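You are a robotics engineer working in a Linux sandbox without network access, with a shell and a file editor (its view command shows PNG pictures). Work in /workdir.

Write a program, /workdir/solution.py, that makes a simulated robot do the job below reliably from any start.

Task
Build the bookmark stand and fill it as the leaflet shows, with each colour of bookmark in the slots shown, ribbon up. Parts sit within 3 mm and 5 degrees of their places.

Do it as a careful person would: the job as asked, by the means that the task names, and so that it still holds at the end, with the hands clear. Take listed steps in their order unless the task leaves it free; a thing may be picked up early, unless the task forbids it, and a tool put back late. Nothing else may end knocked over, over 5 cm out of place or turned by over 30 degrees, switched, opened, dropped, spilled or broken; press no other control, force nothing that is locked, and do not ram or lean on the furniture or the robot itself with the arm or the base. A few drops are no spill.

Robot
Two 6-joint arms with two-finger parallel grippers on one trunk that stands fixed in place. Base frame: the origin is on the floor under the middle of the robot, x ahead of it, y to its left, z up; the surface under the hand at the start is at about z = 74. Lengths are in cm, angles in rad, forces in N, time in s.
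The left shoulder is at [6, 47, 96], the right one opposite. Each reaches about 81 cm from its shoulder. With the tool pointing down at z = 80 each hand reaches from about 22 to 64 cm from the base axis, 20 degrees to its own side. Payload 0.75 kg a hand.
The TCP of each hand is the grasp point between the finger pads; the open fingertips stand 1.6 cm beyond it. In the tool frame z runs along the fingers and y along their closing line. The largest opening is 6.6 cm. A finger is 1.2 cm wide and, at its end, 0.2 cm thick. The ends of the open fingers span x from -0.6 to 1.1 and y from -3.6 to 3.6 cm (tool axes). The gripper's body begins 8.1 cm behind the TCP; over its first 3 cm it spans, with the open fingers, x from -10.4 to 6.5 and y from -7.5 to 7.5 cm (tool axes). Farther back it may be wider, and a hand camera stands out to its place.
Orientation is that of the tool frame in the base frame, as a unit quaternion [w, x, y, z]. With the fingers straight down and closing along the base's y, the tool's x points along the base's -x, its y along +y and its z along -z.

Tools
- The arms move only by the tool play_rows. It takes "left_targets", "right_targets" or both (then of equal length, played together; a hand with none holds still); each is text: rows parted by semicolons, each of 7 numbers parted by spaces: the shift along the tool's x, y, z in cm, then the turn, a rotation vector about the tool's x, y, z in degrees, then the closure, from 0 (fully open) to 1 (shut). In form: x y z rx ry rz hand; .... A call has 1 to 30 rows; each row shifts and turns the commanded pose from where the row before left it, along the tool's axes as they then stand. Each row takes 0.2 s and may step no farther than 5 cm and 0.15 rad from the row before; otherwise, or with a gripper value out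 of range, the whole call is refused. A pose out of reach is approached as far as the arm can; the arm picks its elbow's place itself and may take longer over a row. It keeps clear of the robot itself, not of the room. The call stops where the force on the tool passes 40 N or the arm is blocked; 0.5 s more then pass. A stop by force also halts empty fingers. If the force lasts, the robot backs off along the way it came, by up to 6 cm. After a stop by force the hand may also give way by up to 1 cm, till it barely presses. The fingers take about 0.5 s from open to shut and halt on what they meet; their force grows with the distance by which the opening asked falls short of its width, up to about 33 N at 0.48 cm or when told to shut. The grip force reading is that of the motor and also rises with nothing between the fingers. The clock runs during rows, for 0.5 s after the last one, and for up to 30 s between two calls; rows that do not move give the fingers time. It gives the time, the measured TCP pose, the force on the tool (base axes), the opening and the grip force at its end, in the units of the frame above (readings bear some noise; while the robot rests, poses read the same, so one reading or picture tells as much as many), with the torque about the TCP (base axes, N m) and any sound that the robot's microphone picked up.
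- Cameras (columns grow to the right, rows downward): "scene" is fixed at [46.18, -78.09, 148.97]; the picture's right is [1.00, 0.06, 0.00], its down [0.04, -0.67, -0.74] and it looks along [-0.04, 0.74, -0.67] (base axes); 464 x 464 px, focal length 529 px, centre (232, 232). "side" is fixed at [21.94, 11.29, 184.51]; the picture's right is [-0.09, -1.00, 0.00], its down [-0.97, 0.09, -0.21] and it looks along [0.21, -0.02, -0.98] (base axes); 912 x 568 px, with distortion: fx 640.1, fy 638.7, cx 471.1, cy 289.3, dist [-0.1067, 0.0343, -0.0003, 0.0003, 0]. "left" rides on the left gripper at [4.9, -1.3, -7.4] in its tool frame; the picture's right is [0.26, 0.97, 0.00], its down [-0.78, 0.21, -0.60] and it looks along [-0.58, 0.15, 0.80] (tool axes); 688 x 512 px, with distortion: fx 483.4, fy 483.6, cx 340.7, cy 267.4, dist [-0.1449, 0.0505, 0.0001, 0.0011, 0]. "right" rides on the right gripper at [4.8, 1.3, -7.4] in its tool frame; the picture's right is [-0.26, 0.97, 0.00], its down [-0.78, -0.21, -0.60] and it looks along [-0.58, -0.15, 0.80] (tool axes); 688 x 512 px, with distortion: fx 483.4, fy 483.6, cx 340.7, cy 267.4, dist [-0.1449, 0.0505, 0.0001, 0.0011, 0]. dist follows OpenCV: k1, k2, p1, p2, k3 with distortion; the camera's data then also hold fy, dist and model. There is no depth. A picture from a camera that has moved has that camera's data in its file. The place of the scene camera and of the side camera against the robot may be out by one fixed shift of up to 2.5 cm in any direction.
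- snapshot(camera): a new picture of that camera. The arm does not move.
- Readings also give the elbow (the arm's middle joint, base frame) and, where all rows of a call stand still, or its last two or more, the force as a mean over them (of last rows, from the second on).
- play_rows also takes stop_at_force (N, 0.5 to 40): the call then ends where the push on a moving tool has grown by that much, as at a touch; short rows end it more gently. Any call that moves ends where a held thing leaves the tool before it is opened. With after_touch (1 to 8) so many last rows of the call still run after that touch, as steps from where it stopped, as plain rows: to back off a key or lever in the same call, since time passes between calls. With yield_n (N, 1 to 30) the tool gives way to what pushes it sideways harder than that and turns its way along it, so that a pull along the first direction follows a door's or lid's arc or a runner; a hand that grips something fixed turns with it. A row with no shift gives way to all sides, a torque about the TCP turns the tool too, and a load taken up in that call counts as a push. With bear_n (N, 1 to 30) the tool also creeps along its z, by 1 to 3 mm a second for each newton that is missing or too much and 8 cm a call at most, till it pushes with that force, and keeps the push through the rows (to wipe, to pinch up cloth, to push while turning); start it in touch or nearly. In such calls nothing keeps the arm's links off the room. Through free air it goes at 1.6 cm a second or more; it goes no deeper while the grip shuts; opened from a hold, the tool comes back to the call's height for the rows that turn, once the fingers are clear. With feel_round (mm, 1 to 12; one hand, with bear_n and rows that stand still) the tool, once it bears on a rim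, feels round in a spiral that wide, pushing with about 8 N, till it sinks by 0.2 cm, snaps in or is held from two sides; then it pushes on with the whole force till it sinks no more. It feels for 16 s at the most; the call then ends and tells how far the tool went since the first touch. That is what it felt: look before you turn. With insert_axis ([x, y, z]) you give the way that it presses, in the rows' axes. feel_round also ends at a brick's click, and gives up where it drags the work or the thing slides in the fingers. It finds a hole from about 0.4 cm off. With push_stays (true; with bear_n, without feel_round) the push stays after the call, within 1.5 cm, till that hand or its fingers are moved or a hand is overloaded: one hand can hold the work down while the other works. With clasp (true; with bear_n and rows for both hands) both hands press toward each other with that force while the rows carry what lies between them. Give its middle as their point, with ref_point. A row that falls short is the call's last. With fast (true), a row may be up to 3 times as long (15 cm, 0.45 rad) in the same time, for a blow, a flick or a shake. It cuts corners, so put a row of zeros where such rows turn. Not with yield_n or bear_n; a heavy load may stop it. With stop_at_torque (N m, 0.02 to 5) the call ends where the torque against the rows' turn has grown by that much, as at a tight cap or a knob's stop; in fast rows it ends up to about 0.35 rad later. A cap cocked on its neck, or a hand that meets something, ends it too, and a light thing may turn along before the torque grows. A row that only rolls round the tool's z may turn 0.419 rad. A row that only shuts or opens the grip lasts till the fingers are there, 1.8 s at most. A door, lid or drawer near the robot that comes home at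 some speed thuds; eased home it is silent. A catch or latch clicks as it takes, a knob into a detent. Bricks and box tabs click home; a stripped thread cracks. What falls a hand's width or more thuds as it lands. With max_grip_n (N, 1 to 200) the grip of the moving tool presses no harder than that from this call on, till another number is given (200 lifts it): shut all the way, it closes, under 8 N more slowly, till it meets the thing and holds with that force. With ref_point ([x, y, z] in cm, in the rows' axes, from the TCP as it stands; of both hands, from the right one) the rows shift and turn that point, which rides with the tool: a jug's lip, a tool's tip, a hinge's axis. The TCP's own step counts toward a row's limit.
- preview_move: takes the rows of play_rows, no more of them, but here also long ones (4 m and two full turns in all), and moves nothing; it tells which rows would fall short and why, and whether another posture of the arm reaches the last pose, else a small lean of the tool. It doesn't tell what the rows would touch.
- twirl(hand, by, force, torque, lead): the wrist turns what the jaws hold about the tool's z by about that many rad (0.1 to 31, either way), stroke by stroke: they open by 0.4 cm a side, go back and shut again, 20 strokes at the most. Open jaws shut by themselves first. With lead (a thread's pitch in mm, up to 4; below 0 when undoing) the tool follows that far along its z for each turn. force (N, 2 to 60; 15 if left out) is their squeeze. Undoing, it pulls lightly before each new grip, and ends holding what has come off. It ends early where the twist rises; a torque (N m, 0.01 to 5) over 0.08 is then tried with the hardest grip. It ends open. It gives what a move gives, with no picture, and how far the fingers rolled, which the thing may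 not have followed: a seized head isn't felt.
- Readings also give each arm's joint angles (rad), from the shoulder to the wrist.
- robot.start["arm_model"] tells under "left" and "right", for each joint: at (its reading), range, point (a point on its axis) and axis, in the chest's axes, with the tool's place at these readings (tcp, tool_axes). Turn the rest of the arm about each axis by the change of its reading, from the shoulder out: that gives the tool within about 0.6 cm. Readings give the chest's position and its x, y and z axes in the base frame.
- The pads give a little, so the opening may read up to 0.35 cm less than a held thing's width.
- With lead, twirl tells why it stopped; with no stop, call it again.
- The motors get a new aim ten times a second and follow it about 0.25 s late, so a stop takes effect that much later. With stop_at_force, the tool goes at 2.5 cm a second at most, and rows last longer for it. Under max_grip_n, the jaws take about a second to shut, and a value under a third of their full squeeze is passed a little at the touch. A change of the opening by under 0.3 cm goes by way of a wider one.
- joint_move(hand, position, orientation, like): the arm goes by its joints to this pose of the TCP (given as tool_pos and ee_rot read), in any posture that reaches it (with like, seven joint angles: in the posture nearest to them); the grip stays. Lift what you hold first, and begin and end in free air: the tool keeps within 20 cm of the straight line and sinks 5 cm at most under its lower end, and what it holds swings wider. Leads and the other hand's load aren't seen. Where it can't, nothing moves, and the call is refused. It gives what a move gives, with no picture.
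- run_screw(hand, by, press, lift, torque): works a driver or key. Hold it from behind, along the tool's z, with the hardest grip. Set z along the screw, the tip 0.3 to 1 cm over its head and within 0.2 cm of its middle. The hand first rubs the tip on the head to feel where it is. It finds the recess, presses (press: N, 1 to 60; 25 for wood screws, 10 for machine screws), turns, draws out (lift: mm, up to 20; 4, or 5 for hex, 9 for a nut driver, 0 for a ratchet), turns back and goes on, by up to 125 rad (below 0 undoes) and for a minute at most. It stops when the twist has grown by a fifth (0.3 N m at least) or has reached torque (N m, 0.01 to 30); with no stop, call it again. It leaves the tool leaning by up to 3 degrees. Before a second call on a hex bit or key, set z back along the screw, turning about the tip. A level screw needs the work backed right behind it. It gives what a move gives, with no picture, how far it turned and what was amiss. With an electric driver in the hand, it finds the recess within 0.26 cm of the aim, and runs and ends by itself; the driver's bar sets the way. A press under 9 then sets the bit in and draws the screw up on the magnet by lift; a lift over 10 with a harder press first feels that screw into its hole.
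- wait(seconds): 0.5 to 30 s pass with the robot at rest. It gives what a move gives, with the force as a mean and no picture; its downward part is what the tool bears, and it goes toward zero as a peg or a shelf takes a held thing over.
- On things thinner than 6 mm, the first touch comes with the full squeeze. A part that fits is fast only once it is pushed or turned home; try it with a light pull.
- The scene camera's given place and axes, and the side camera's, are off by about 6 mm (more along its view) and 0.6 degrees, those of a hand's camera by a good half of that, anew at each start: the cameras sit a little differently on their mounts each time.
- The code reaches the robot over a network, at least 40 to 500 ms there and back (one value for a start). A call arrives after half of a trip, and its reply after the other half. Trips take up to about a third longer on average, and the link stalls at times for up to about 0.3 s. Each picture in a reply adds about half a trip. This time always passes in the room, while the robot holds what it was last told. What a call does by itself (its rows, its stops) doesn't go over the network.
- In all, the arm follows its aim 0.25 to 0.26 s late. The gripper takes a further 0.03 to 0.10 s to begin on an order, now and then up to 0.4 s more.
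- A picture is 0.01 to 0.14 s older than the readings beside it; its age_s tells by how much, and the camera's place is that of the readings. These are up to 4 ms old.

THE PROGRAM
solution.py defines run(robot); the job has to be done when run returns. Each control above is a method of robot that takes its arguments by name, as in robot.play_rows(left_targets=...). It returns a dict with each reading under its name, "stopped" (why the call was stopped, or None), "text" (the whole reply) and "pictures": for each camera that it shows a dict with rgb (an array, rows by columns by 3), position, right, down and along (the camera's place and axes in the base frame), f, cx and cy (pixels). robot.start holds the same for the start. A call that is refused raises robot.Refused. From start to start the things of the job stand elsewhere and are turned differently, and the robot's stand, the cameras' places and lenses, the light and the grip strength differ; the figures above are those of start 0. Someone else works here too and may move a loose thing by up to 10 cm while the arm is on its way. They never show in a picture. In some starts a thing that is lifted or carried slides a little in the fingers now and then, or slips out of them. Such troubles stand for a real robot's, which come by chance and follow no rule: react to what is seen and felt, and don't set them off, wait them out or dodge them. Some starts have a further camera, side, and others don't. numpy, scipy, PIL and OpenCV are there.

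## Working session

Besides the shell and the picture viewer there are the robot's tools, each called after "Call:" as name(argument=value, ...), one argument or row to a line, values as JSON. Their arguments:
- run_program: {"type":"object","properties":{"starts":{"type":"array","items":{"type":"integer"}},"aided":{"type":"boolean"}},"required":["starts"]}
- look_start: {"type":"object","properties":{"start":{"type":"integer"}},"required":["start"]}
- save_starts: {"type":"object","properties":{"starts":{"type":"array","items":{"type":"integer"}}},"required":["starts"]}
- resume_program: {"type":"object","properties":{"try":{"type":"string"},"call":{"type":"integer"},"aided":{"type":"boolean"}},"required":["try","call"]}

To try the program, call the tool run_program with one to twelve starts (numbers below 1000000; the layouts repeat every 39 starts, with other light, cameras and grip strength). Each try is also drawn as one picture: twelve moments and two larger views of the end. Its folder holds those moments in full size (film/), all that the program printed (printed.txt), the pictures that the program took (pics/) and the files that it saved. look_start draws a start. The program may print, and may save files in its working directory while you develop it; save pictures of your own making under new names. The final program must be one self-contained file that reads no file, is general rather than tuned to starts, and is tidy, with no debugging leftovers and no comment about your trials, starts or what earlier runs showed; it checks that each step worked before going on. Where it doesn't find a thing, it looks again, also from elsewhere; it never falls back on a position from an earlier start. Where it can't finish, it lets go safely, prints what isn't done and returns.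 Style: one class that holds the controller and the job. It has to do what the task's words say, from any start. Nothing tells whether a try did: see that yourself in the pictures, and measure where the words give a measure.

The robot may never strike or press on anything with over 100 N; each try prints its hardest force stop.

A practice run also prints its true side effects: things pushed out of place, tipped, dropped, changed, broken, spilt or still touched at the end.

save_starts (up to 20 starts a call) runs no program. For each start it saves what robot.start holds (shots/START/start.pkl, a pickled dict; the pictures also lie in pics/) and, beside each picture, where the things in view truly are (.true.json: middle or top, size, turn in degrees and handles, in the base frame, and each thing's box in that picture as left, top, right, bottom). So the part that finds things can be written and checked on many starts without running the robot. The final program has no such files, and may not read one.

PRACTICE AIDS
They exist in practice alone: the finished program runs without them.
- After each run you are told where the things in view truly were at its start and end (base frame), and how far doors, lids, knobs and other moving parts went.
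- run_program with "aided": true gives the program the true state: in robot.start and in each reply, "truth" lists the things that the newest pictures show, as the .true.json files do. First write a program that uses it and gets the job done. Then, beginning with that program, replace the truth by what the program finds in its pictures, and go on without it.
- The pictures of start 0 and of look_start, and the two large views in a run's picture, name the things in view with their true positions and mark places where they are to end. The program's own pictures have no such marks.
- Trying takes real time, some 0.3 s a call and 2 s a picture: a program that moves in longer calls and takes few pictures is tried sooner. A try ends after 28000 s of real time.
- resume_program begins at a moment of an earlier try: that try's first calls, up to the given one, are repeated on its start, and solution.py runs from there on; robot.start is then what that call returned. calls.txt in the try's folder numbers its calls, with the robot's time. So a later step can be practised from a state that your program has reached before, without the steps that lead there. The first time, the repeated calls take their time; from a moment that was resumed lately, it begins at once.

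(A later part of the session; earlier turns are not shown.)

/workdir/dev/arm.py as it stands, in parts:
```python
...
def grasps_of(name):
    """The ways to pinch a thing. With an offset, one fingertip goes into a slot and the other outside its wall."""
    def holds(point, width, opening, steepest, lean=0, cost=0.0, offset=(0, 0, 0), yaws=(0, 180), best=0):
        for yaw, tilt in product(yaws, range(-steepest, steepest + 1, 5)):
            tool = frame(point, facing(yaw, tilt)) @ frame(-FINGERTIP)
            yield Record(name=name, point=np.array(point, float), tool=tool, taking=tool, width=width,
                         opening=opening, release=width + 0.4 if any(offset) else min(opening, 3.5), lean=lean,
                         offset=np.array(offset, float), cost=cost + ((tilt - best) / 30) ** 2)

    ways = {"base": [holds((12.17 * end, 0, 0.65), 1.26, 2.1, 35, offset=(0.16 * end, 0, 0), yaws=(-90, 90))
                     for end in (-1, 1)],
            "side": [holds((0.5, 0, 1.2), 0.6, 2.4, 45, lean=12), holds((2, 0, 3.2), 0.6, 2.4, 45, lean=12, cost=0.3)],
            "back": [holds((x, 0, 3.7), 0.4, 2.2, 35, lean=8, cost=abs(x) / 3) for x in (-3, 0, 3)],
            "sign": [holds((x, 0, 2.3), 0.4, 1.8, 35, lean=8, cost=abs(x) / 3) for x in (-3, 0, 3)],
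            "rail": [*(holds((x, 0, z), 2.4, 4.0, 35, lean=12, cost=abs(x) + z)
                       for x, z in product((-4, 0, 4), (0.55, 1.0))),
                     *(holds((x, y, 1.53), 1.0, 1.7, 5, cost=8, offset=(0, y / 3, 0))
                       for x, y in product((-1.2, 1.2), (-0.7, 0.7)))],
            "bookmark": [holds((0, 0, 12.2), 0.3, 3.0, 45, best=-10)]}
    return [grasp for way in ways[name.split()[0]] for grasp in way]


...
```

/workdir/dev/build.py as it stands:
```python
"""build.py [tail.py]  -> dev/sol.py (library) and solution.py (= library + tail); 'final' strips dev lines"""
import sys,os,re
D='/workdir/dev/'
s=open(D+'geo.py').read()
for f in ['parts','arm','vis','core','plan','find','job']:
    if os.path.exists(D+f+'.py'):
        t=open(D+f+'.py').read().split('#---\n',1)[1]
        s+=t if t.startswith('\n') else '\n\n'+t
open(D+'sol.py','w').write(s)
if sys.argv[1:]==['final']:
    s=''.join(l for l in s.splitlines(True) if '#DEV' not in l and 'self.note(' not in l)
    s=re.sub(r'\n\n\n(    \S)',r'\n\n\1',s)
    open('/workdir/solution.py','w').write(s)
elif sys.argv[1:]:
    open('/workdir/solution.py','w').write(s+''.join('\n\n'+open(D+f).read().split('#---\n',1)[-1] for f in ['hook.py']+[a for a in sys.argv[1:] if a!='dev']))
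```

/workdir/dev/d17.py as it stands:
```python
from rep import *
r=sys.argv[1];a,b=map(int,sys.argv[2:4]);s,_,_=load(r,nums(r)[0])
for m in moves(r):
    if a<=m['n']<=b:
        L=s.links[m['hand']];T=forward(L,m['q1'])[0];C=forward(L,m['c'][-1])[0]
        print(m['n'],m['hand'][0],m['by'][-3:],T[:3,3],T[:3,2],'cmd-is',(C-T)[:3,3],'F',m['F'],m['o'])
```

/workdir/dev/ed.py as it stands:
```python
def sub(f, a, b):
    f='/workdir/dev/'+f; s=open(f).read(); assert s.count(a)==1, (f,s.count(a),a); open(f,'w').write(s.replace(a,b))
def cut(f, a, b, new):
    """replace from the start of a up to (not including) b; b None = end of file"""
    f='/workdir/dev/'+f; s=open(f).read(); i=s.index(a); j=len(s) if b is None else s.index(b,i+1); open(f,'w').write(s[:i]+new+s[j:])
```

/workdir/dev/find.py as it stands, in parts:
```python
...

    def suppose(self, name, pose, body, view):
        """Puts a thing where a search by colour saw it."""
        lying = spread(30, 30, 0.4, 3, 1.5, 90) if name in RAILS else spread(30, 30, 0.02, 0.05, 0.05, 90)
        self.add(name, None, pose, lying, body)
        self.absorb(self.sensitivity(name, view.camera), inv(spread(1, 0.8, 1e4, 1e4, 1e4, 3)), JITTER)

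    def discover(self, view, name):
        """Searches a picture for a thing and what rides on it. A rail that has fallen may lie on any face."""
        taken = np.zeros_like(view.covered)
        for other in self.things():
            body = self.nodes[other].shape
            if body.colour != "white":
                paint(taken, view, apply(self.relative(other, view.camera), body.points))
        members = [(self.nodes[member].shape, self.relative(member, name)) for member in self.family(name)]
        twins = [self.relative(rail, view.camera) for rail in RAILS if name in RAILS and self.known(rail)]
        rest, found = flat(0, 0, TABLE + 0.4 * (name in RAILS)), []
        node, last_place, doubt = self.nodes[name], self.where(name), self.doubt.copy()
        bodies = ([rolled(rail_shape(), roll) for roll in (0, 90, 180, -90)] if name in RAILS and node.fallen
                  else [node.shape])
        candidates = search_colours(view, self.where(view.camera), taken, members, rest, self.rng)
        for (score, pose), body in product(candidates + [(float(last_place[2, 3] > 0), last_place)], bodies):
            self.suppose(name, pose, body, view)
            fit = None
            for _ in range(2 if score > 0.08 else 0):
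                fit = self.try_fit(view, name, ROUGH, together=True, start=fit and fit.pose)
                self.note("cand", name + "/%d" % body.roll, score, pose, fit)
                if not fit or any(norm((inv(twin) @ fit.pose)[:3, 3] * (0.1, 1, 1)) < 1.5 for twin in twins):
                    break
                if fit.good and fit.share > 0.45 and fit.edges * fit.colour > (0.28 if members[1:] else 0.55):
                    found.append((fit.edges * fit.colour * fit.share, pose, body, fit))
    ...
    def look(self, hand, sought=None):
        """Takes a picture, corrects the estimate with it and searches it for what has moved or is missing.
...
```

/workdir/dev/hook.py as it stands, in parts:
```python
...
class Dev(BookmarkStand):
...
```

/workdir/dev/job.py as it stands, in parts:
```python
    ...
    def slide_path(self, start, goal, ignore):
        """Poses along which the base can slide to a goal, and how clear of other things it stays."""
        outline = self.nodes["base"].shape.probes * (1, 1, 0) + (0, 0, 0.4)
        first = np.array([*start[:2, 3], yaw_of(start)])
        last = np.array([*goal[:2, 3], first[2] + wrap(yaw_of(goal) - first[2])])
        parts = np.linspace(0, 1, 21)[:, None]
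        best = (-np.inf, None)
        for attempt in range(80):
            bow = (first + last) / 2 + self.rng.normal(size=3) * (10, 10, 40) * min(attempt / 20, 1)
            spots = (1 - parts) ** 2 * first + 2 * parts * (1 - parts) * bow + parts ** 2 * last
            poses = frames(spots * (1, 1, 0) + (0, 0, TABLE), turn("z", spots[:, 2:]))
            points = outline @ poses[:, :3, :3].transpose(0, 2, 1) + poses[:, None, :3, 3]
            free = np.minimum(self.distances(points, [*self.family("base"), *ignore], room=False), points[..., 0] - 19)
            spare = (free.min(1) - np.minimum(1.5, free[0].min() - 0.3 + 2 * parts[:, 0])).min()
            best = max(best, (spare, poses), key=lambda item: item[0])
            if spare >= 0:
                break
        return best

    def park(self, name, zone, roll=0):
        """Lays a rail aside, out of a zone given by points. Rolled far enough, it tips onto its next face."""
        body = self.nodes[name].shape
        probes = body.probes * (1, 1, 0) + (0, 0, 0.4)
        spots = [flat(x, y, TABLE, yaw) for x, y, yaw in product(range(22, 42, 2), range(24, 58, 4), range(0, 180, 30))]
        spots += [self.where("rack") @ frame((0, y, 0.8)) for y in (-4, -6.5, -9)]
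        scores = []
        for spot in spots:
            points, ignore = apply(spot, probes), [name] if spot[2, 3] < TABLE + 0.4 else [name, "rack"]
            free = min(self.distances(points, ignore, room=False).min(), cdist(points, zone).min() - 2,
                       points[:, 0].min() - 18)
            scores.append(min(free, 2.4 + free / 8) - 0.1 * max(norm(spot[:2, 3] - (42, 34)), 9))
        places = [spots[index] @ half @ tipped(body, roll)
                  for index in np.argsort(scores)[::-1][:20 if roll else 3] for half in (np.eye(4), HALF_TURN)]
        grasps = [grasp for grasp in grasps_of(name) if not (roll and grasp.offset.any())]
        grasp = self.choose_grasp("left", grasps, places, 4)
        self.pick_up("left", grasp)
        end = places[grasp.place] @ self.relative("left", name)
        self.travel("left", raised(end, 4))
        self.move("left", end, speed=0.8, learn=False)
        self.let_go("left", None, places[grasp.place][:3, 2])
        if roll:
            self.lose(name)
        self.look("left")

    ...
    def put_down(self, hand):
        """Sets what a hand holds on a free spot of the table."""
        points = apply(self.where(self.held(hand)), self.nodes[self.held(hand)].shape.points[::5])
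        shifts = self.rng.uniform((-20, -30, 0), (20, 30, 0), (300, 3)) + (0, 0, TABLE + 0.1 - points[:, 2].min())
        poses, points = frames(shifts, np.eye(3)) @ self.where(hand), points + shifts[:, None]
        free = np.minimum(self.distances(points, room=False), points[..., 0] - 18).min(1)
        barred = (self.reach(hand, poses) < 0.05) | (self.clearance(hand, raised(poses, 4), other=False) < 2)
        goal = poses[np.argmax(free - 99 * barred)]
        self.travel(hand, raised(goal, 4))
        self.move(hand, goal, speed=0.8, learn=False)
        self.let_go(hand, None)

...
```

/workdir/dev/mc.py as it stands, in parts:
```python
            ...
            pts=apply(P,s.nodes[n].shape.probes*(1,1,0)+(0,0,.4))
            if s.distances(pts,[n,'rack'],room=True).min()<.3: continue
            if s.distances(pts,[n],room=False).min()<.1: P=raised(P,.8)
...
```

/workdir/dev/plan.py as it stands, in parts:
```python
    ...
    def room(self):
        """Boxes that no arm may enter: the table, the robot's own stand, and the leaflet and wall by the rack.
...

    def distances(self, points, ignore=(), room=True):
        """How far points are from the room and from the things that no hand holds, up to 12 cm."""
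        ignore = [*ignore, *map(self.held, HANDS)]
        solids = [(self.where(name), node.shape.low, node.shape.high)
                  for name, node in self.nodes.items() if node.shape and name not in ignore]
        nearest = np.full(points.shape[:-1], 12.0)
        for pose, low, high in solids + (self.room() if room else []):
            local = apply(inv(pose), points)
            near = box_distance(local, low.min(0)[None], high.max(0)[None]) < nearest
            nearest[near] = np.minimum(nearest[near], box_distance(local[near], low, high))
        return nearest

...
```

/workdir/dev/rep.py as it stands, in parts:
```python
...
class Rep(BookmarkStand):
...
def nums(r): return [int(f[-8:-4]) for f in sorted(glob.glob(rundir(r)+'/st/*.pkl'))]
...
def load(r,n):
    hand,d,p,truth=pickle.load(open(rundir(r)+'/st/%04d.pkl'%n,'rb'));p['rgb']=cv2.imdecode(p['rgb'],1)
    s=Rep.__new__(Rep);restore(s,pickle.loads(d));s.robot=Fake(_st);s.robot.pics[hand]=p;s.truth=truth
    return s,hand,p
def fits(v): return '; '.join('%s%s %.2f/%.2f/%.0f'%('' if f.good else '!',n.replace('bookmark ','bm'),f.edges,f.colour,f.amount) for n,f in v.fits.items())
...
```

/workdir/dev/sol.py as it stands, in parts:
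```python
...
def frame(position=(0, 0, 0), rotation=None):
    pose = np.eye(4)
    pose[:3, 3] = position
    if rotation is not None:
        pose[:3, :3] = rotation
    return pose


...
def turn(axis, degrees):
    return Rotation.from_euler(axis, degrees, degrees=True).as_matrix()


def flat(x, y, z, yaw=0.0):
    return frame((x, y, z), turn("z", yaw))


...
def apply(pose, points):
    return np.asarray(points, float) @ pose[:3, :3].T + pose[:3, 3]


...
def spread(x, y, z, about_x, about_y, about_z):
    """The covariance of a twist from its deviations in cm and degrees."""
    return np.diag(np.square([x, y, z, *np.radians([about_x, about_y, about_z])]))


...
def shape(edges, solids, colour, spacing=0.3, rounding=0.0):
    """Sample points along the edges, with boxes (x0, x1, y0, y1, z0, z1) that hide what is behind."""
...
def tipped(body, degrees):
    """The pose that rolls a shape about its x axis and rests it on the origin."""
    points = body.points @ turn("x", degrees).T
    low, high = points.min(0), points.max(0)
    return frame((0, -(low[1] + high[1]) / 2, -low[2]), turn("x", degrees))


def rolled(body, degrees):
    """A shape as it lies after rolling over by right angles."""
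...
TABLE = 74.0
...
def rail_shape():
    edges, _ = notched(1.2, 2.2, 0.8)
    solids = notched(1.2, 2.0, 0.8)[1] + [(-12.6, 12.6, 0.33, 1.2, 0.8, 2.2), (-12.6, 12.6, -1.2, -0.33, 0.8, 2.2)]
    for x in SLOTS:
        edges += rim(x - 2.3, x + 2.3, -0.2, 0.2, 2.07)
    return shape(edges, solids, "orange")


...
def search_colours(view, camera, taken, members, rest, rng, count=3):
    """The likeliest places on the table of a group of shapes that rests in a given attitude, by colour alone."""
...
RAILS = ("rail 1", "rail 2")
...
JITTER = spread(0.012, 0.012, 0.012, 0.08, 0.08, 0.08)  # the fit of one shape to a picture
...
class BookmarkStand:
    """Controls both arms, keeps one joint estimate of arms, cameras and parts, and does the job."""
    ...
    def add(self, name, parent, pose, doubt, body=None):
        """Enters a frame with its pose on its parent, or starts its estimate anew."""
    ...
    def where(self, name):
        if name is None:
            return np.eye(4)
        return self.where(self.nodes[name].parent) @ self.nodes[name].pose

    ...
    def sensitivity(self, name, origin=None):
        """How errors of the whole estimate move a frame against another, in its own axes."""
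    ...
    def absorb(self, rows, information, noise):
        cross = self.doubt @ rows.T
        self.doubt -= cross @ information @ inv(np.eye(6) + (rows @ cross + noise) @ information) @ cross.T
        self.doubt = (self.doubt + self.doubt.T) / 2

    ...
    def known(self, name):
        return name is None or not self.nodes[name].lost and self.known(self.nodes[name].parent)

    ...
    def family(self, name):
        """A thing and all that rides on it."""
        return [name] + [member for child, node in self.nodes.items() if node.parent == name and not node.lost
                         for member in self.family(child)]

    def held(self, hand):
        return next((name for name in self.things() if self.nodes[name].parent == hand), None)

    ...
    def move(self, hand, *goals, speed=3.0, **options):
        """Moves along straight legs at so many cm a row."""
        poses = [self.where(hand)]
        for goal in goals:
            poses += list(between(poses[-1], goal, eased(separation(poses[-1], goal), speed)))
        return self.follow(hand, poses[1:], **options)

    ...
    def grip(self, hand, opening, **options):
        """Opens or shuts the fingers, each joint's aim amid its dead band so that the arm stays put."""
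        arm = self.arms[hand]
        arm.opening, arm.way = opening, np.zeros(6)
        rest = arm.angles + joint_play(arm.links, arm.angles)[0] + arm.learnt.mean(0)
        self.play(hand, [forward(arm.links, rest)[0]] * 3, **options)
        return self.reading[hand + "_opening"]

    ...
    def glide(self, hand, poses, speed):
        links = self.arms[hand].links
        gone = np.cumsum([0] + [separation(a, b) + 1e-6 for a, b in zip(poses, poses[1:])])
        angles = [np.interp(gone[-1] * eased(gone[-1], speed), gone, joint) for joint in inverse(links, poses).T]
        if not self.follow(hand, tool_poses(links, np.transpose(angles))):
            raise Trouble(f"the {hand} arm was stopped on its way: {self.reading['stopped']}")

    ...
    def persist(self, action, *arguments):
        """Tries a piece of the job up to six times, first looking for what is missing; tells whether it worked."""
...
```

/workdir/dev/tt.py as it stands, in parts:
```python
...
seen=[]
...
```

```bash
cd /workdir/dev; python3 - <<'E'
from ed import *
sub('plan.py','def distances(self, points, ignore=(), room=True):','def distances(self, points, ignore=(), table=True):')
sub('plan.py','solids + (self.room() if room else []):','solids + self.room()[0 if table else 1:]:')
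sub('job.py','''            free = np.minimum(self.distances(points, [*self.family("base"), *ignore], room=False), points[..., 0] - 19)
''','''            free = self.distances(points, [*self.family("base"), *ignore], table=False).clip(max=points[..., 0] - 19)
''')
sub('job.py','''            free = min(self.distances(points, ignore, room=False).min(), cdist(points, zone).min() - 2,
                       points[:, 0].min() - 18)
''','''            free = min(self.distances(points, ignore, table=False).min(), cdist(points, zone).min() - 2)
''')
sub('job.py','''np.minimum(self.distances(points, room=False), points[..., 0] - 18).min(1)''','''self.distances(points, table=False).min(1)''')
E
sed -i 's/room=True/table=True/g; s/room=False/table=False/g' mc.py mc2.py
python3 build.py; (OMP_NUM_THREADS=1 python3 dry.py $(seq 0 19) > /tmp/a.txt & OMP_NUM_THREADS=1 python3 dry.py $(seq 20 38) > /tmp/b.txt; wait); cat /tmp/a.txt /tmp/b.txt | sed 's/ b[0-9]:[^ ]*//g; s/ n[0-9]//g; s/ s[12]:[^ ]*//g; s/ bb:[^ ]*//; s/ sign:[^ ]*//' | cut -c1-170
```

```text
0 9s 2151 r c1.2 sp0.4 r1:0,0/-90/1.0 r2:0,0/-90/1.5
1 8s 2050 r c1.4 sp0.9 r1:0,0/-89/1.0 r2:0,0/-89/1.5
2 7s 2127 l c0.3 sp0.3 r1:-20,0/0/1.0 r1:0,0/-89/1.0 r2:0,0/-89/1.5
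3 7s 2193 r c1.5 sp0.9 r1:0,0/89/0.6 r1:0,0/-90/1.0 r2:0,0/-90/1.5
4 7s 2196 l c1.2 sp0.3 r1:0,0/59/0.6 r1:0,0/-89/1.0 r2:0,0/-89/1.1
5 9s 2246 r c1.3 sp0.5 r1:0,0/89/0.6 r1:0,0/-89/1.0 r2:0,0/-89/1.5
6 6s 2015 l c1.4 sp2.0 r1:0,0/-89/1.0 r2:0,0/-89/1.1
7 9s 2126 r c0.8 sp2.0 r1:0,0/-89/1.0 r2:0,0/-89/1.1
8 9s 2007 l c0.2 sp0.1 r1:0,0/-89/1.0 r2:0,0/-89/1.5 router-0.4/1.0H
9 9s 2099 l c0.1 sp1.5 r1:0,0/-89/1.0 r2:0,0/-89/1.1
10 9s 2258 r c1.5 sp0.8 r1:0,0/59/0.6 r2:0,0/-89/0.6 r1:0,0/-89/1.0 r2:0,0/-89/1.1
11 9s 2211 l c0.1 sp0.6 r2:0,0/89/0.6 r1:0,0/-89/1.0 r2:0,0/90/1.1
12 10s 2174 l c0.1 sp1.0 r2:0,0/59/0.6 r1:0,0/-89/1.0 r2:0,0/-89/1.1
13 10s 2156 l c0.3 sp2.0 r1:0,0/-89/1.0 r2:0,0/-89/1.5
14 8s 2142 l c1.1 sp2.0 r1:0,0/-90/1.0 r2:0,0/89/1.5
15 11s 2129 l c0.8 sp0.0 r1:0,0/-89/1.0 r2:0,0/90/1.5
16 10s 2104 l c0.7 sp1.1 r1:0,0/89/0.6 r1:0,0/-89/1.0 r2:0,0/-89/1.1
17 8s 2149 r c1.4 sp1.6 r1:0,0/89/0.6 r1:0,0/-90/1.0 r2:0,0/89/1.5
18 8s 2038 l c1.2 sp0.2 r1:0,0/-90/1.0 r2:0,0/89/1.5
19 8s 2013 r c1.1 sp2.0 r2:0,0/-89/1.1 r1:-5,0/90/1.2
20 9s 2182 l c1.5 sp2.0 r1:0,0/-89/1.0 r2:0,0/-89/1.5
21 10s 2215 r c0.4 sp0.1 r2:0,0/89/0.6 r1:0,0/-89/1.0 r2:0,0/-89/1.1
22 8s 2042 l c0.5 sp0.5 r1:0,0/-89/1.0 r2:0,0/-89/1.5
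23 9s 2187 l c4.5 sp0.9 r1:0,0/89/1.0 r1:0,0/-89/1.0 r2:0,0/-89/1.5
24 9s 2166 l c1.4 sp0.7 r1:0,0/89/0.6 r1:0,0/-89/1.0 r2:0,0/-89/1.5
25 9s 2187 l c0.1 sp0.7 r2:0,0/89/0.6 r1:0,0/-89/1.0 r2:0,0/-89/1.1
26 7s 2219 l c1.2 sp2.0 r2:0,0/89/0.6 r1:0,0/-89/1.0 r2:0,0/-89/1.1
27 8s 2161 l c1.1 sp0.4 r1:0,0/-89/1.0 r2:0,0/-89/1.4
28 7s 2030 l c1.1 sp0.9 r1:0,0/-89/1.0 r2:0,0/-89/1.5
29 8s 2073 l c1.2 sp2.0 r1:0,0/-89/1.0 r2:0,0/-89/1.5
30 9s 2220 l c0.1 sp1.4 r1:0,0/89/0.6 r1:0,0/-89/1.0 r2:0,0/-89/1.1
31 9s 2144 l c0.2 sp0.7 r1:0,0/90/0.6 r1:0,0/-90/1.0 r2:0,0/-90/1.1
32 8s 2210 r c1.2 sp0.2 r2:0,0/89/0.6 r1:0,0/-89/1.0 r2:0,0/90/1.1
33 10s 2125 l c0.5 sp0.6 r2:0,0/-89/0.6 r1:0,0/-89/1.0 r2:0,0/-89/1.3
34 11s 2147 l c0.2 sp0.5 r1:0,0/0/0.6 r1:0,0/-89/1.0 r2:0,0/-89/1.5
35 8s 1990 l c0.1 sp0.9 r1:0,0/-89/1.0 r2:0,0/-89/1.1
36 9s 2071 l c2.0 sp0.2 r1:0,0/-89/1.0 r2:0,0/-89/1.5
37 7s 2133 r c1.0 sp1.1 r1:0,0/-90/1.0 r2:0,0/-90/1.5
38 10s 2202 r c0.9 sp0.5 r1:0,0/89/1.0 r1:0,0/-89/1.0 r2:0,0/-89/1.5
```

```bash
cd /workdir/dev; python3 - <<'E'
from ed import *
sub('arm.py','cost=abs(x) + z)','cost=abs(x) + 3 * z)')
sub('arm.py','1.0, 1.7, 5, cost=8,','1.0, 1.7, 5, cost=11,')
E
cat > exp12.py <<'E'
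# deliberate drop of each rail at a random point of its way to the stand; job ends after the sign
def _glide(s, hand, poses, speed):
    name = s.held(hand)
    if name in RAILS and s.steps[2].done and name not in s.dropped:
        s.dropped.append(name); rng = np.random.default_rng(int(1000 * abs(s.robot.start['left_tool_pos'][0])) + len(s.dropped))
        BookmarkStand.glide(s, hand, poses[:rng.integers(6, 36)], speed)
        s.move(hand, s.where(hand) @ frame(rotation=turn('x', rng.uniform(-20, 20)) @ turn('y', rng.uniform(-8, 8))))
        s.grip(hand, 3.5); s.grip(hand, 0)
    BookmarkStand.glide(s, hand, poses, speed)
def _build(s):
    all(step.done or s.persist(s.fit_part, step) for step in s.steps[:6])
Dev.glide = _glide; Dev.dropped = []; Dev.build = _build
E
python3 build.py exp12.py
```

```text
(no output)
```

Call:
run_program(
  starts=[7,8,9,10,11,12],
  aided=true,
)

```text
start 7: the program ran to its end; ended at 537 s after 267 calls; force stops 0; side effects: none; picture: runs/034_start7/film.png
truly, at the start (base frame, cm): bookmark stand base middle [48.6, 5.7, 74.7], turned -140.0 degrees; stepped side middle [63.9, 44.7, 80.1], turned -90.0 degrees; stepped side middle [63.9, 30.3, 80.1], turned -90.0 degrees; slotted rail middle [46.3, 36.4, 75.9], turned 77.0 degrees; slotted rail middle [33.4, 42.5, 75.1], turned -69.0 degrees; pink sign middle [55.3, 37.5, 76.8], turned -90.0 degrees; blue back board middle [59.5, 37.5, 77.6], turned -90.0 degrees; green bookmark middle [59.4, -26.3, 82.7], turned -83.0 degrees; pink bookmark middle [51.3, -33.2, 82.7], turned -83.0 degrees; yellow bookmark middle [48.7, -16.0, 82.7], turned -83.0 degrees; blue bookmark middle [58.4, -20.6, 82.7], turned -83.0 degrees; yellow bookmark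 middle [60.2, -32.1, 82.7], turned -83.0 degrees; blue bookmark middle [50.5, -27.5, 82.7], turned -83.0 degrees; green bookmark middle [49.8, -21.7, 82.7], turned -83.0 degrees; pink bookmark middle [58.0, -14.8, 82.7], turned -83.0 degrees
truly, at the end (base frame, cm): bookmark stand base middle [29.4, 3.9, 74.7], turned -91.0 degrees; stepped side middle [29.1, -7.3, 77.7], turned -1.0 degrees; stepped side middle [29.6, 15.1, 77.7], turned -2.0 degrees; slotted rail middle [32.8, 3.9, 80.5], turned -91.0 degrees; slotted rail middle [26.6, 12.9, 78.3], turned 74.0 degrees; pink sign middle [55.5, 37.5, 76.8], turned -90.0 degrees; blue back board middle [34.8, 3.7, 81.4], turned -91.0 degrees; green bookmark middle [59.4, -26.3, 82.7], turned -83.0 degrees; pink bookmark middle [51.3, -33.2, 82.7], turned -83.0 degrees; yellow bookmark middle [48.7, -16.0, 82.7], turned -83.0 degrees; blue bookmark middle [58.4, -20.6, 82.7], turned -83.0 degrees; yellow bookmark middle [60.2, -32.1, 82.7], turned -83.0 degrees; blue bookmark middle [50.5, -27.5, 82.7], turned -83.0 degrees; green bookmark middle [49.8, -21.7, 82.7], turned -83.0 degrees; pink bookmark middle [58.0, -14.8, 82.7], turned -83.0 degrees; wood parts board middle [54.7, 37.5, 75.9], turned -90.0 degrees
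Trouble: the rail 1 slipped out of the fingers.
Trouble: the rail 2 slipped out of the fingers.
Cannot find: rail 2.
Not in place: front rail, sign, green bookmark of the front row, pink bookmark of the front row, yellow bookmark of the front row, blue bookmark of the front row, yellow bookmark of the back row, blue bookmark of the back row, green bookmark of the back row, pink bookmark of the back row.

start 8: the program ran to its end; ended at 312 s after 147 calls; force stops 0; side effects: none; picture: runs/034_start8/film.png
truly, at the start (base frame, cm): bookmark stand base middle [38.6, 11.4, 74.7], turned 105.0 degrees; stepped side middle [58.8, 50.2, 80.1], turned -90.0 degrees; stepped side middle [58.9, 35.8, 80.1], turned -90.0 degrees; slotted rail middle [36.7, 46.7, 75.7], turned 70.0 degrees; slotted rail middle [45.7, 42.9, 75.9], turned -90.0 degrees; pink sign middle [50.3, 43.0, 76.8], turned -90.0 degrees; blue back board middle [54.5, 43.0, 77.6], turned -90.0 degrees; green bookmark middle [53.2, -20.6, 82.7], turned -86.0 degrees; pink bookmark middle [44.6, -27.0, 82.7], turned -86.0 degrees; yellow bookmark middle [43.2, -9.7, 82.7], turned -86.0 degrees; blue bookmark middle [52.5, -14.8, 82.7], turned -86.0 degrees; yellow bookmark middle [53.6, -26.4, 82.7], turned -86.0 degrees; blue bookmark middle [44.2, -21.2, 82.7], turned -86.0 degrees; green bookmark middle [43.9, -15.4, 82.7], turned -86.0 degrees; pink bookmark middle [52.5, -9.0, 82.7], turned -86.0 degrees; wood parts board middle [49.5, 42.9, 75.9], turned -90.0 degrees
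truly, at the end (base frame, cm): bookmark stand base middle [29.8, 4.1, 74.7], turned 91.0 degrees; stepped side middle [29.9, -7.1, 77.7], turned 1.0 degrees; stepped side middle [29.5, 15.3, 77.7], turned 1.0 degrees; slotted rail middle [36.7, 46.7, 75.7], turned 70.0 degrees; slotted rail middle [33.1, 4.2, 80.5], turned -89.0 degrees; pink sign middle [50.3, 43.0, 76.8], turned -90.0 degrees; blue back board middle [35.1, 4.2, 81.4], turned -89.0 degrees; green bookmark middle [53.2, -20.8, 82.7], turned -85.0 degrees; pink bookmark middle [44.7, -27.3, 82.7], turned -85.0 degrees; yellow bookmark middle [43.1, -10.0, 82.7], turned -85.0 degrees; blue bookmark middle [52.6, -15.0, 82.7], turned -85.0 degrees; yellow bookmark middle [53.7, -26.6, 82.7], turned -85.0 degrees; blue bookmark middle [44.3, -21.5, 82.7], turned -85.0 degrees; green bookmark middle [43.8, -15.7, 82.7], turned -85.0 degrees; pink bookmark middle [52.3, -9.2, 82.7], turned -85.0 degrees; wood parts board middle [49.5, 42.9, 75.9], turned -90.0 degrees
Trouble: the rail 1 slipped out of the fingers.
Trouble: the left arm has no way to take rail 1 to its place.
Trouble: the left arm has no way to take rail 1 to its place.
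Trouble: the rail 1 is not where it fell.
Trouble: the left arm has no way to take rail 1 to its place.
Trouble: the left arm has no way to take rail 1 to its place.
Not in place: back rail, front rail, sign, green bookmark of the front row, pink bookmark of the front row, yellow bookmark of the front row, blue bookmark of the front row, yellow bookmark of the back row, blue bookmark of the back row, green bookmark of the back row, pink bookmark of the back row.

start 9: the program ran to its end; ended at 453 s after 269 calls; force stops 0; side effects: none; picture: runs/034_start9/film.png
truly, at the start (base frame, cm): bookmark stand base middle [40.4, 2.4, 74.7], turned 94.0 degrees; stepped side middle [63.9, 39.7, 80.1], turned -90.0 degrees; stepped side middle [63.9, 25.3, 80.1], turned -90.0 degrees; slotted rail middle [49.0, 31.9, 75.9], turned 77.0 degrees; slotted rail middle [40.2, 31.5, 75.1], turned -95.0 degrees; pink sign middle [55.3, 32.5, 76.8], turned -90.0 degrees; blue back board middle [59.5, 32.5, 77.6], turned -90.0 degrees; green bookmark middle [58.2, -29.9, 82.7], turned -90.0 degrees; pink bookmark middle [49.2, -35.7, 82.7], turned -90.0 degrees; yellow bookmark middle [48.8, -18.3, 82.7], turned -90.0 degrees; blue bookmark middle [57.8, -24.1, 82.7], turned -90.0 degrees; yellow bookmark middle [58.2, -35.7, 82.7], turned -90.0 degrees; blue bookmark middle [49.2, -29.9, 82.7], turned -90.0 degrees; green bookmark middle [49.2, -24.1, 82.7], turned -90.0 degrees; pink bookmark middle [58.2, -18.3, 82.7], turned -90.0 degrees; wood parts board middle [54.5, 32.5, 75.9], turned -90.0 degrees
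truly, at the end (base frame, cm): bookmark stand base middle [30.0, 4.2, 74.7], turned 91.0 degrees; stepped side middle [30.2, -7.0, 77.7], turned 1.0 degrees; stepped side middle [29.8, 15.4, 77.7], turned 1.0 degrees; slotted rail middle [27.8, 4.2, 77.3], turned -89.0 degrees; slotted rail middle [33.4, 4.3, 80.5], turned -89.0 degrees; pink sign middle [24.5, 4.1, 77.6], turned -89.0 degrees; blue back board middle [35.3, 4.3, 81.4], turned -89.0 degrees; green bookmark middle [58.2, -29.9, 82.7], turned -90.0 degrees; pink bookmark middle [49.2, -35.7, 82.7], turned -90.0 degrees; yellow bookmark middle [48.8, -18.3, 82.7], turned -90.0 degrees; blue bookmark middle [57.8, -24.1, 82.7], turned -90.0 degrees; yellow bookmark middle [58.2, -35.7, 82.7], turned -90.0 degrees; blue bookmark middle [49.2, -29.9, 82.7], turned -90.0 degrees; green bookmark middle [49.2, -24.1, 82.7], turned -90.0 degrees; pink bookmark middle [58.2, -18.3, 82.7], turned -90.0 degrees; bookmark holder middle [53.5, -27.0, 75.6], turned -90.0 degrees
Trouble: the rail 1 slipped out of the fingers.
Trouble: the rail 2 slipped out of the fingers.
Not in place: green bookmark of the front row, pink bookmark of the front row, yellow bookmark of the front row, blue bookmark of the front row, yellow bookmark of the back row, blue bookmark of the back row, green bookmark of the back row, pink bookmark of the back row.

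start 10: the program ran to its end; ended at 405 s after 220 calls; force stops 0; side effects: none; picture: runs/034_start10/film.png
truly, at the start (base frame, cm): bookmark stand base middle [51.9, -6.2, 74.7], turned -179.0 degrees; stepped side middle [63.3, 35.9, 80.1], turned -89.0 degrees; stepped side middle [63.6, 21.5, 80.1], turned -89.0 degrees; slotted rail middle [50.1, 17.8, 75.9], turned -89.0 degrees; slotted rail middle [34.8, 19.4, 75.1], turned 77.0 degrees; pink sign middle [54.9, 28.5, 76.8], turned -89.0 degrees; blue back board middle [59.1, 28.6, 77.6], turned -89.0 degrees; green bookmark middle [58.6, -34.6, 82.7], turned -87.0 degrees; pink bookmark middle [50.0, -40.9, 82.7], turned -87.0 degrees; yellow bookmark middle [48.7, -23.6, 82.7], turned -87.0 degrees; blue bookmark middle [58.0, -28.9, 82.7], turned -87.0 degrees; yellow bookmark middle [59.0, -40.4, 82.7], turned -87.0 degrees; blue bookmark middle [49.6, -35.1, 82.7], turned -87.0 degrees; green bookmark middle [49.3, -29.3, 82.7], turned -87.0 degrees; pink bookmark middle [58.0, -23.1, 82.7], turned -87.0 degrees; wood parts board middle [54.1, 28.5, 75.9], turned -89.0 degrees
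truly, at the end (base frame, cm): bookmark stand base middle [29.4, 3.8, 74.7], turned -92.0 degrees; stepped side middle [29.1, -7.5, 77.7], turned -2.0 degrees; stepped side middle [29.7, 15.0, 77.7], turned -2.0 degrees; slotted rail middle [47.5, 28.4, 75.9], turned -89.0 degrees; slotted rail middle [41.8, 28.0, 77.2], turned 47.0 degrees; pink sign middle [54.6, 28.7, 76.8], turned -89.0 degrees; blue back board middle [34.8, 3.6, 81.4], turned -92.0 degrees; green bookmark middle [58.6, -34.6, 82.7], turned -87.0 degrees; pink bookmark middle [50.0, -40.9, 82.7], turned -87.0 degrees; yellow bookmark middle [48.7, -23.6, 82.7], turned -87.0 degrees; blue bookmark middle [58.0, -28.9, 82.7], turned -87.0 degrees; yellow bookmark middle [59.0, -40.4, 82.7], turned -87.0 degrees; blue bookmark middle [49.6, -35.1, 82.7], turned -87.0 degrees; green bookmark middle [49.3, -29.3, 82.7], turned -87.0 degrees; pink bookmark middle [58.0, -23.1, 82.7], turned -87.0 degrees; bookmark holder middle [53.8, -32.0, 75.6], turned -87.0 degrees
Trouble: the rail 1 slipped out of the fingers.
Trouble: the rail 1 slipped out of the fingers.
Trouble: the rail 1 has moved.
Trouble: the rail 1 has moved.
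Trouble: the rail 1 has moved.
Trouble: the rail 1 has moved.
Not in place: back rail, front rail, sign, green bookmark of the front row, pink bookmark of the front row, yellow bookmark of the front row, blue bookmark of the front row, yellow bookmark of the back row, blue bookmark of the back row, green bookmark of the back row, pink bookmark of the back row.

start 11: the program ran to its end; ended at 504 s after 293 calls; force stops 0; side effects: none; picture: runs/034_start11/film.png
truly, at the start (base frame, cm): bookmark stand base middle [48.5, 1.7, 74.7], turned -83.0 degrees; stepped side middle [58.9, 39.7, 80.1], turned -90.0 degrees; stepped side middle [58.9, 25.3, 80.1], turned -90.0 degrees; slotted rail middle [40.3, 32.5, 75.9], turned -90.0 degrees; slotted rail middle [32.6, 22.9, 75.1], turned 87.0 degrees; pink sign middle [50.3, 32.5, 76.8], turned -90.0 degrees; blue back board middle [54.5, 32.5, 77.6], turned -90.0 degrees; green bookmark middle [53.2, -29.9, 82.7], turned -90.0 degrees; pink bookmark middle [44.2, -35.7, 82.7], turned -90.0 degrees; yellow bookmark middle [43.9, -18.3, 82.7], turned -90.0 degrees; blue bookmark middle [52.9, -24.1, 82.7], turned -90.0 degrees; yellow bookmark middle [53.2, -35.7, 82.7], turned -90.0 degrees; blue bookmark middle [44.2, -29.9, 82.7], turned -90.0 degrees; green bookmark middle [44.2, -24.1, 82.7], turned -90.0 degrees; pink bookmark middle [53.2, -18.3, 82.7], turned -90.0 degrees; bookmark holder middle [48.5, -27.0, 75.6], turned -90.0 degrees
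truly, at the end (base frame, cm): bookmark stand base middle [29.3, 4.4, 74.7], turned -88.0 degrees; stepped side middle [29.7, -6.7, 77.7], turned 2.0 degrees; stepped side middle [28.9, 15.6, 77.7], turned 2.0 degrees; slotted rail middle [32.7, 4.6, 80.5], turned 92.0 degrees; slotted rail middle [27.1, 4.3, 77.3], turned 92.0 degrees; pink sign middle [23.9, 4.2, 77.6], turned -88.0 degrees; blue back board middle [34.7, 4.7, 81.4], turned -88.0 degrees; green bookmark middle [53.2, -29.9, 82.7], turned -90.0 degrees; pink bookmark middle [44.2, -35.7, 82.7], turned -90.0 degrees; yellow bookmark middle [43.9, -18.3, 82.7], turned -90.0 degrees; blue bookmark middle [52.9, -24.1, 82.7], turned -90.0 degrees; yellow bookmark middle [53.2, -35.7, 82.7], turned -90.0 degrees; blue bookmark middle [44.2, -29.9, 82.7], turned -90.0 degrees; green bookmark middle [44.2, -24.1, 82.7], turned -90.0 degrees; pink bookmark middle [53.2, -18.3, 82.7], turned -90.0 degrees; bookmark holder middle [48.5, -27.0, 75.6], turned -90.0 degrees
Trouble: the rail 1 slipped out of the fingers.
Trouble: the rail 2 slipped out of the fingers.
Not in place: green bookmark of the front row, pink bookmark of the front row, yellow bookmark of the front row, blue bookmark of the front row, yellow bookmark of the back row, blue bookmark of the back row, green bookmark of the back row, pink bookmark of the back row.

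start 12: the program ran to its end; ended at 478 s after 245 calls; force stops 0; side effects: none; picture: runs/034_start12/film.png
truly, at the start (base frame, cm): bookmark stand base middle [44.7, 1.5, 74.7], turned 94.0 degrees; stepped side middle [58.9, 39.7, 80.1], turned -90.0 degrees; stepped side middle [58.9, 25.3, 80.1], turned -90.0 degrees; slotted rail middle [36.5, 34.6, 75.8], turned 52.0 degrees; slotted rail middle [30.3, 7.2, 75.1], turned -87.0 degrees; pink sign middle [50.3, 32.5, 76.8], turned -90.0 degrees; blue back board middle [54.5, 32.5, 77.6], turned -90.0 degrees; green bookmark middle [53.2, -29.9, 82.7], turned -90.0 degrees; pink bookmark middle [44.2, -35.7, 82.7], turned -90.0 degrees; yellow bookmark middle [43.8, -18.3, 82.7], turned -90.0 degrees; blue bookmark middle [52.8, -24.1, 82.7], turned -90.0 degrees; yellow bookmark middle [53.2, -35.7, 82.7], turned -90.0 degrees; blue bookmark middle [44.2, -29.9, 82.7], turned -90.0 degrees; green bookmark middle [44.2, -24.1, 82.7], turned -90.0 degrees; pink bookmark middle [53.2, -18.3, 82.7], turned -90.0 degrees; wood parts board middle [49.5, 32.5, 75.9], turned -90.0 degrees
truly, at the end (base frame, cm): bookmark stand base middle [29.3, 3.8, 74.7], turned 91.0 degrees; stepped side middle [29.6, -7.4, 77.7], turned 1.0 degrees; stepped side middle [29.1, 15.0, 77.7], turned 1.0 degrees; slotted rail middle [32.8, 3.9, 80.5], turned -89.0 degrees; slotted rail middle [26.3, 7.9, 78.0], turned 84.0 degrees; pink sign middle [50.4, 32.5, 76.8], turned -90.0 degrees; blue back board middle [34.7, 4.0, 81.4], turned -89.0 degrees; green bookmark middle [53.2, -29.9, 82.7], turned -90.0 degrees; pink bookmark middle [44.2, -35.7, 82.7], turned -90.0 degrees; yellow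 bookmark middle [43.8, -18.3, 82.7], turned -90.0 degrees; blue bookmark middle [52.8, -24.1, 82.7], turned -90.0 degrees; yellow bookmark middle [53.2, -35.7, 82.7], turned -90.0 degrees; blue bookmark middle [44.2, -29.9, 82.7], turned -90.0 degrees; green bookmark middle [44.2, -24.1, 82.7], turned -90.0 degrees; pink bookmark middle [53.2, -18.3, 82.7], turned -90.0 degrees; bookmark holder middle [48.5, -27.0, 75.6], turned -90.0 degrees
Trouble: the rail 1 slipped out of the fingers.
Trouble: the rail 2 slipped out of the fingers.
Cannot find: rail 2.
Not in place: front rail, sign, green bookmark of the front row, pink bookmark of the front row, yellow bookmark of the front row, blue bookmark of the front row, yellow bookmark of the back row, blue bookmark of the back row, green bookmark of the back row, pink bookmark of the back row.
```

```bash
cd /workdir/dev; for s in 7 8 9 10 11 12; do echo == $s; ./lg 034_$s "roll \|TROUBLE\|stopped\|DROP\|PLACED.*rail\|Error" | cut -c1-100; done
```

```text
== 7
131 DROP rail 1 [37.77 10.56 102.01 13.11 -6.08 -48.46] .0 right_elbow: [-2.1, -49.31, 125.4]
131 TROUBLE the rail 1 slipped out of the fingers
137 roll rail 1 -90 [39.83 16.83 73.8 .03 -1.15 -82.59]
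157 roll rail 1 0 [23.93 36.05 74.15 -1.36 -2.19 89.9]
192 PLACED back rail [0. .25 .39 12.09 -.03 -.11]
194 PLACED back rail [-.09 .17 -.12 .68 .36 .37]
196 PLACED back rail [-.01 .08 -.03 .79 .24 .37]
211 DROP rail 2 [33.66 9.24 93.76 -10.52 -.71 58.81] .0 right_elbow: [-1.9, -49.21, 125.5]
211 TROUBLE the rail 2 slipped out of the fingers
== 8
119 DROP rail 1 [33.32 3.91 94.5 6.61 2.81 -88.58] .0 3]
119 TROUBLE the rail 1 slipped out of the fingers
125 roll rail 1 90 [35.26 3.38 74.16 -.8 .99 -88.8]
125 TROUBLE the left arm has no way to take rail 1 to its place
129 roll rail 1 90 [35.97 4.02 74.23 -1.39 1.26 -88.83]
129 TROUBLE the left arm has no way to take rail 1 to its place
133 TROUBLE the rail 1 is not where it fell
139 roll rail 1 90 [34.2 3.16 74.32 -.43 .5 -88.82]
139 TROUBLE the left arm has no way to take rail 1 to its place
143 roll rail 1 -90 [35.15 3.85 74.39 -1.02 .9 -88.86]
143 TROUBLE the left arm has no way to take rail 1 to its place
== 9
130 DROP rail 1 [34.93 8.77 94.89 3.69 3.08 -61.63] .0 6]
130 TROUBLE the rail 1 slipped out of the fingers
136 roll rail 1 -90 [41.17 15.67 73.98 .39 -.37 -81.17]
156 roll rail 1 0 [29.82 40.17 74.1 .51 -.3 -90.42]
184 PLACED back rail [.1 .22 .31 10.27 -.3 -.3]
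186 PLACED back rail [-.01 .03 .04 2.36 -.15 -.06]
200 DROP rail 2 [42.98 18.37 89.55 -4.21 -4.43 83.39] .0 17]
200 TROUBLE the rail 2 slipped out of the fingers
206 roll rail 2 0 [43.2 18.29 74.78 2.15 -2.95 88.1]
236 PLACED front rail [-.03 -.01 .04 .75 -.01 -.08]
== 10
171 DROP rail 1 [40.46 29.34 88.78 -16.01 -10.69 18.24] .0 6]
171 TROUBLE the rail 1 slipped out of the fingers
177 roll rail 1 0 [42.09 26.33 75.94 7.23 -7.42 -146.47]
187 TEXT ['stopped in row 10 (left hand): the held thing left the tool; the commanded pose is now th
187 DROP rail 1 [45.12 23.73 93.36 7.71 -8.19 -139.7] .0 est position: [.0, -.0, 95.97]
stopped in row 10 (left hand): the held thing left the tool; the commanded pose is now the measured 
187 TROUBLE the rail 1 slipped out of the fingers
194 roll rail 1 180 [43.86 27.87 74.18 -5.54 -3.2 42.05]
196 TROUBLE the rail 1 has moved
200 roll rail 1 180 [41.67 26.1 74.51 -3.65 -5.32 43.2]
202 TROUBLE the rail 1 has moved
206 roll rail 1 180 [42.28 26.43 74.39 -4.43 -3.06 41.72]
208 TROUBLE the rail 1 has moved
214 roll rail 1 180 [43.56 27.64 74.38 -4.54 -3.28 42.12]
216 TROUBLE the rail 1 has moved
== 11
150 DROP rail 1 [41.91 26.41 91.15 -15.18 7.85 -89.61] .0 
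150 TROUBLE the rail 1 slipped out of the fingers
156 roll rail 1 0 [42.02 26.36 74.79 -.27 -.02 92.41]
186 PLACED back rail [-.01 .27 .01 6.83 .31 .32]
188 PLACED back rail [-.09 .1 -.07 1.31 .26 .17]
203 DROP rail 2 [37.43 31.03 89.05 -13.01 -6.23 89.18] .0 
203 TROUBLE the rail 2 slipped out of the fingers
209 roll rail 2 90 [36.83 31.49 74.59 -22.52 -19.74 82.3]
227 roll rail 2 0 [29.4 48.11 74.21 .44 -.39 -90.04]
259 PLACED front rail [-.06 .06 .06 -.74 -.01 -.02]
== 12
138 DROP rail 1 [38.42 30.66 87.99 12.44 -3.7 24.67] .0 45]
138 TROUBLE the rail 1 slipped out of the fingers
144 roll rail 1 0 [38.25 30.48 74.83 -.79 -3.38 26.02]
173 PLACED back rail [.05 .2 .04 4.68 .03 -.31]
189 DROP rail 2 [31.48 6.79 90.77 6.13 1.3 -73.82] .0 051]
189 TROUBLE the rail 2 slipped out of the fingers
```

```bash
cd /workdir/dev
python3 - <<'E'
from ed import *
cut('find.py','    def suppose(','    def discover(','''    def suppose(self, name, pose, body, view):
        """Puts a thing where a search by colour saw it."""
        lying = (1.2, 8, 6) if self.nodes[name].fallen else (0.4, 3, 1.5) if name in RAILS else (0.02, 0.05, 0.05)
        self.add(name, None, pose, spread(30, 30, *lying, 90), body)
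        self.absorb(self.sensitivity(name, view.camera), inv(spread(1, 0.8, 1e4, 1e4, 1e4, 3)), JITTER)

''')
cut('find.py','        rest, found = flat(','            self.suppose(name, pose, body, view)','''        node, last_place, doubt, found = self.nodes[name], self.where(name), self.doubt.copy(), []
        bodies, heights = [node.shape], [0.4 * (name in RAILS)]
        if name in RAILS and node.fallen:
            bodies, heights = [rolled(rail_shape(), roll) for roll in (0, 90, 180, -90)], [0.4, 3, 5.6]
        candidates = [item for height in heights for item in search_colours(
            view, self.where(view.camera), taken, members, flat(0, 0, TABLE + height), self.rng)]
        for (score, pose), body in product(candidates + [(float(last_place[2, 3] > 0), last_place)], bodies):
''')
sub('find.py','A rail that has fallen may lie on any face.','A fallen rail may lie on anything, any side up.')
E
python3 build.py
cat > d18.py <<'E'
"""rediscover the fallen rail in stored pictures: d18.py RUN:first:last ..."""
from rep import *
import time
Rep.loud=False
for a in sys.argv[1:]:
    r,lo,hi=a.split(':')
    for n in [n for n in nums(r) if int(lo)<=n<=int(hi)]:
        s,hand,p=load(r,n);name=[k for k in RAILS if s.nodes[k].fallen]
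        if not name: continue
        name=name[0];s.nodes[name].lost=True;t=time.time();v=s.look(hand)
        T=s.where(name);c=apply(T,(0,0,1.15));tr=[x for x in s.truth if 'rail' in x['name']]
        if not s.known(name): print(r,n,hand[0],'-',len(tr));continue
        x=min(tr,key=lambda x:norm(c-x['centre'])) if tr else dict(centre=c*0,tilt=0);f=v.fits.get(name)
        R=T@tipped(rail_shape(),s.nodes[name].shape.roll)
        print(r,n,hand[0],'err',c-x['centre'],'roll',s.nodes[name].shape.roll,'tilt %.0f/%d'%(np.degrees(np.arccos(R[2,2])),x['tilt']),f and '%.2f/%.2f/%.2f'%(f.edges,f.colour,f.share),'%.1fs'%(time.time()-t),flush=True)
E
(OMP_NUM_THREADS=1 python3 d18.py 034_7:212:228 034_8:120:135 034_11:204:209 > /tmp/a.txt & OMP_NUM_THREADS=1 python3 d18.py 034_10:172:177 034_10:188:202 034_12:190:206 034_9:131:136 > /tmp/b.txt; wait); cat /tmp/a.txt /tmp/b.txt; grep "^19[0-6]|" ../runs/034_start7/log.txt | grep SEE | grep -o "^[0-9]*|\|rail 1 [^;]*"
```

```text
034_7 215 l err [ 0.55 -0.04 -0.69] roll 180 tilt 154/153 0.77/0.82/0.91 3.8s
034_7 217 l - 2
034_7 219 r - 2
034_7 221 l - 2
034_7 223 l - 2
034_7 225 r - 2
034_7 227 r - 2
034_8 123 l err [-0.23 -0.04  0.19] roll 0 tilt 1/0 0.92/0.97/1.00 4.6s
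034_8 125 l err [-0.22 -0.06  0.14] roll 0 tilt 0/0 0.95/0.96/0.91 5.0s
034_8 129 l err [ 2.53 -0.13 -4.4 ] roll 90 tilt 85/0 0.79/0.75/0.99 3.5s
034_8 133 l - 2
034_11 207 l err [0.4  0.02 0.11] roll -90 tilt 68/69 0.92/0.96/1.00 5.9s
034_11 209 l err [0.58 0.06 0.06] roll 90 tilt 61/69 0.86/0.94/1.00 6.8s
034_10 175 l err [-0.66  0.05  0.94] roll 0 tilt 9/11 0.92/0.93/0.89 5.6s
034_10 177 l err [-0.11 -0.24  0.12] roll 0 tilt 11/11 0.96/0.91/0.93 5.7s
034_10 192 l err [-0.05 -0.21  0.04] roll 90 tilt 99/99 0.93/0.96/0.99 5.5s
034_10 194 l err [ 1.08  0.53 -0.27] roll -90 tilt 99/99 0.83/0.90/0.67 4.0s
034_10 196 l err [-4.16 -4.49 -1.72] roll 180 tilt 171/99 0.89/0.92/0.75 4.0s
034_10 200 l err [ 2.26 -1.3  -2.52] roll -90 tilt 122/99 0.75/0.97/0.78 5.0s
034_10 202 l err [-0.09 -0.28  0.05] roll 90 tilt 98/99 0.88/0.97/0.62 4.1s
034_12 193 l - 2
034_12 195 l - 2
034_12 197 r - 2
034_12 199 l - 2
034_12 201 l - 2
034_12 203 r - 2
034_12 205 r - 2
034_9 134 l err [-0.57  0.18  0.01] roll 90 tilt 89/90 0.86/0.76/1.00 4.0s
034_9 136 l err [-0.5   0.16 -0.16] roll -90 tilt 89/90 0.85/0.71/1.00 5.6s
192|
rail 1 0.68/0.46/0.76/244/1.0(0.1 0.0 0.4 y0 t0/12)
194|
rail 1 0.95/0.81/0.81/223/6.1(0.1 0.0 0.4 y0 t0/12)
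194|
rail 1 0.94/0.79/0.82/217/0.7(0.2 0.1 -0.1 y1 t0/1)
196|
rail 1 0.92/0.76/0.87/189/1.1(0.2 0.0 -0.0 y1 t0/1)
```

```bash
cd /workdir/dev; RAW=1 C=3 K=0.6 OMP_NUM_THREADS=1 PRIOR=1 python3 rep.py 034_12:193 199 203 034_7:215 221 034_10:200
```

```text
(no output)
```

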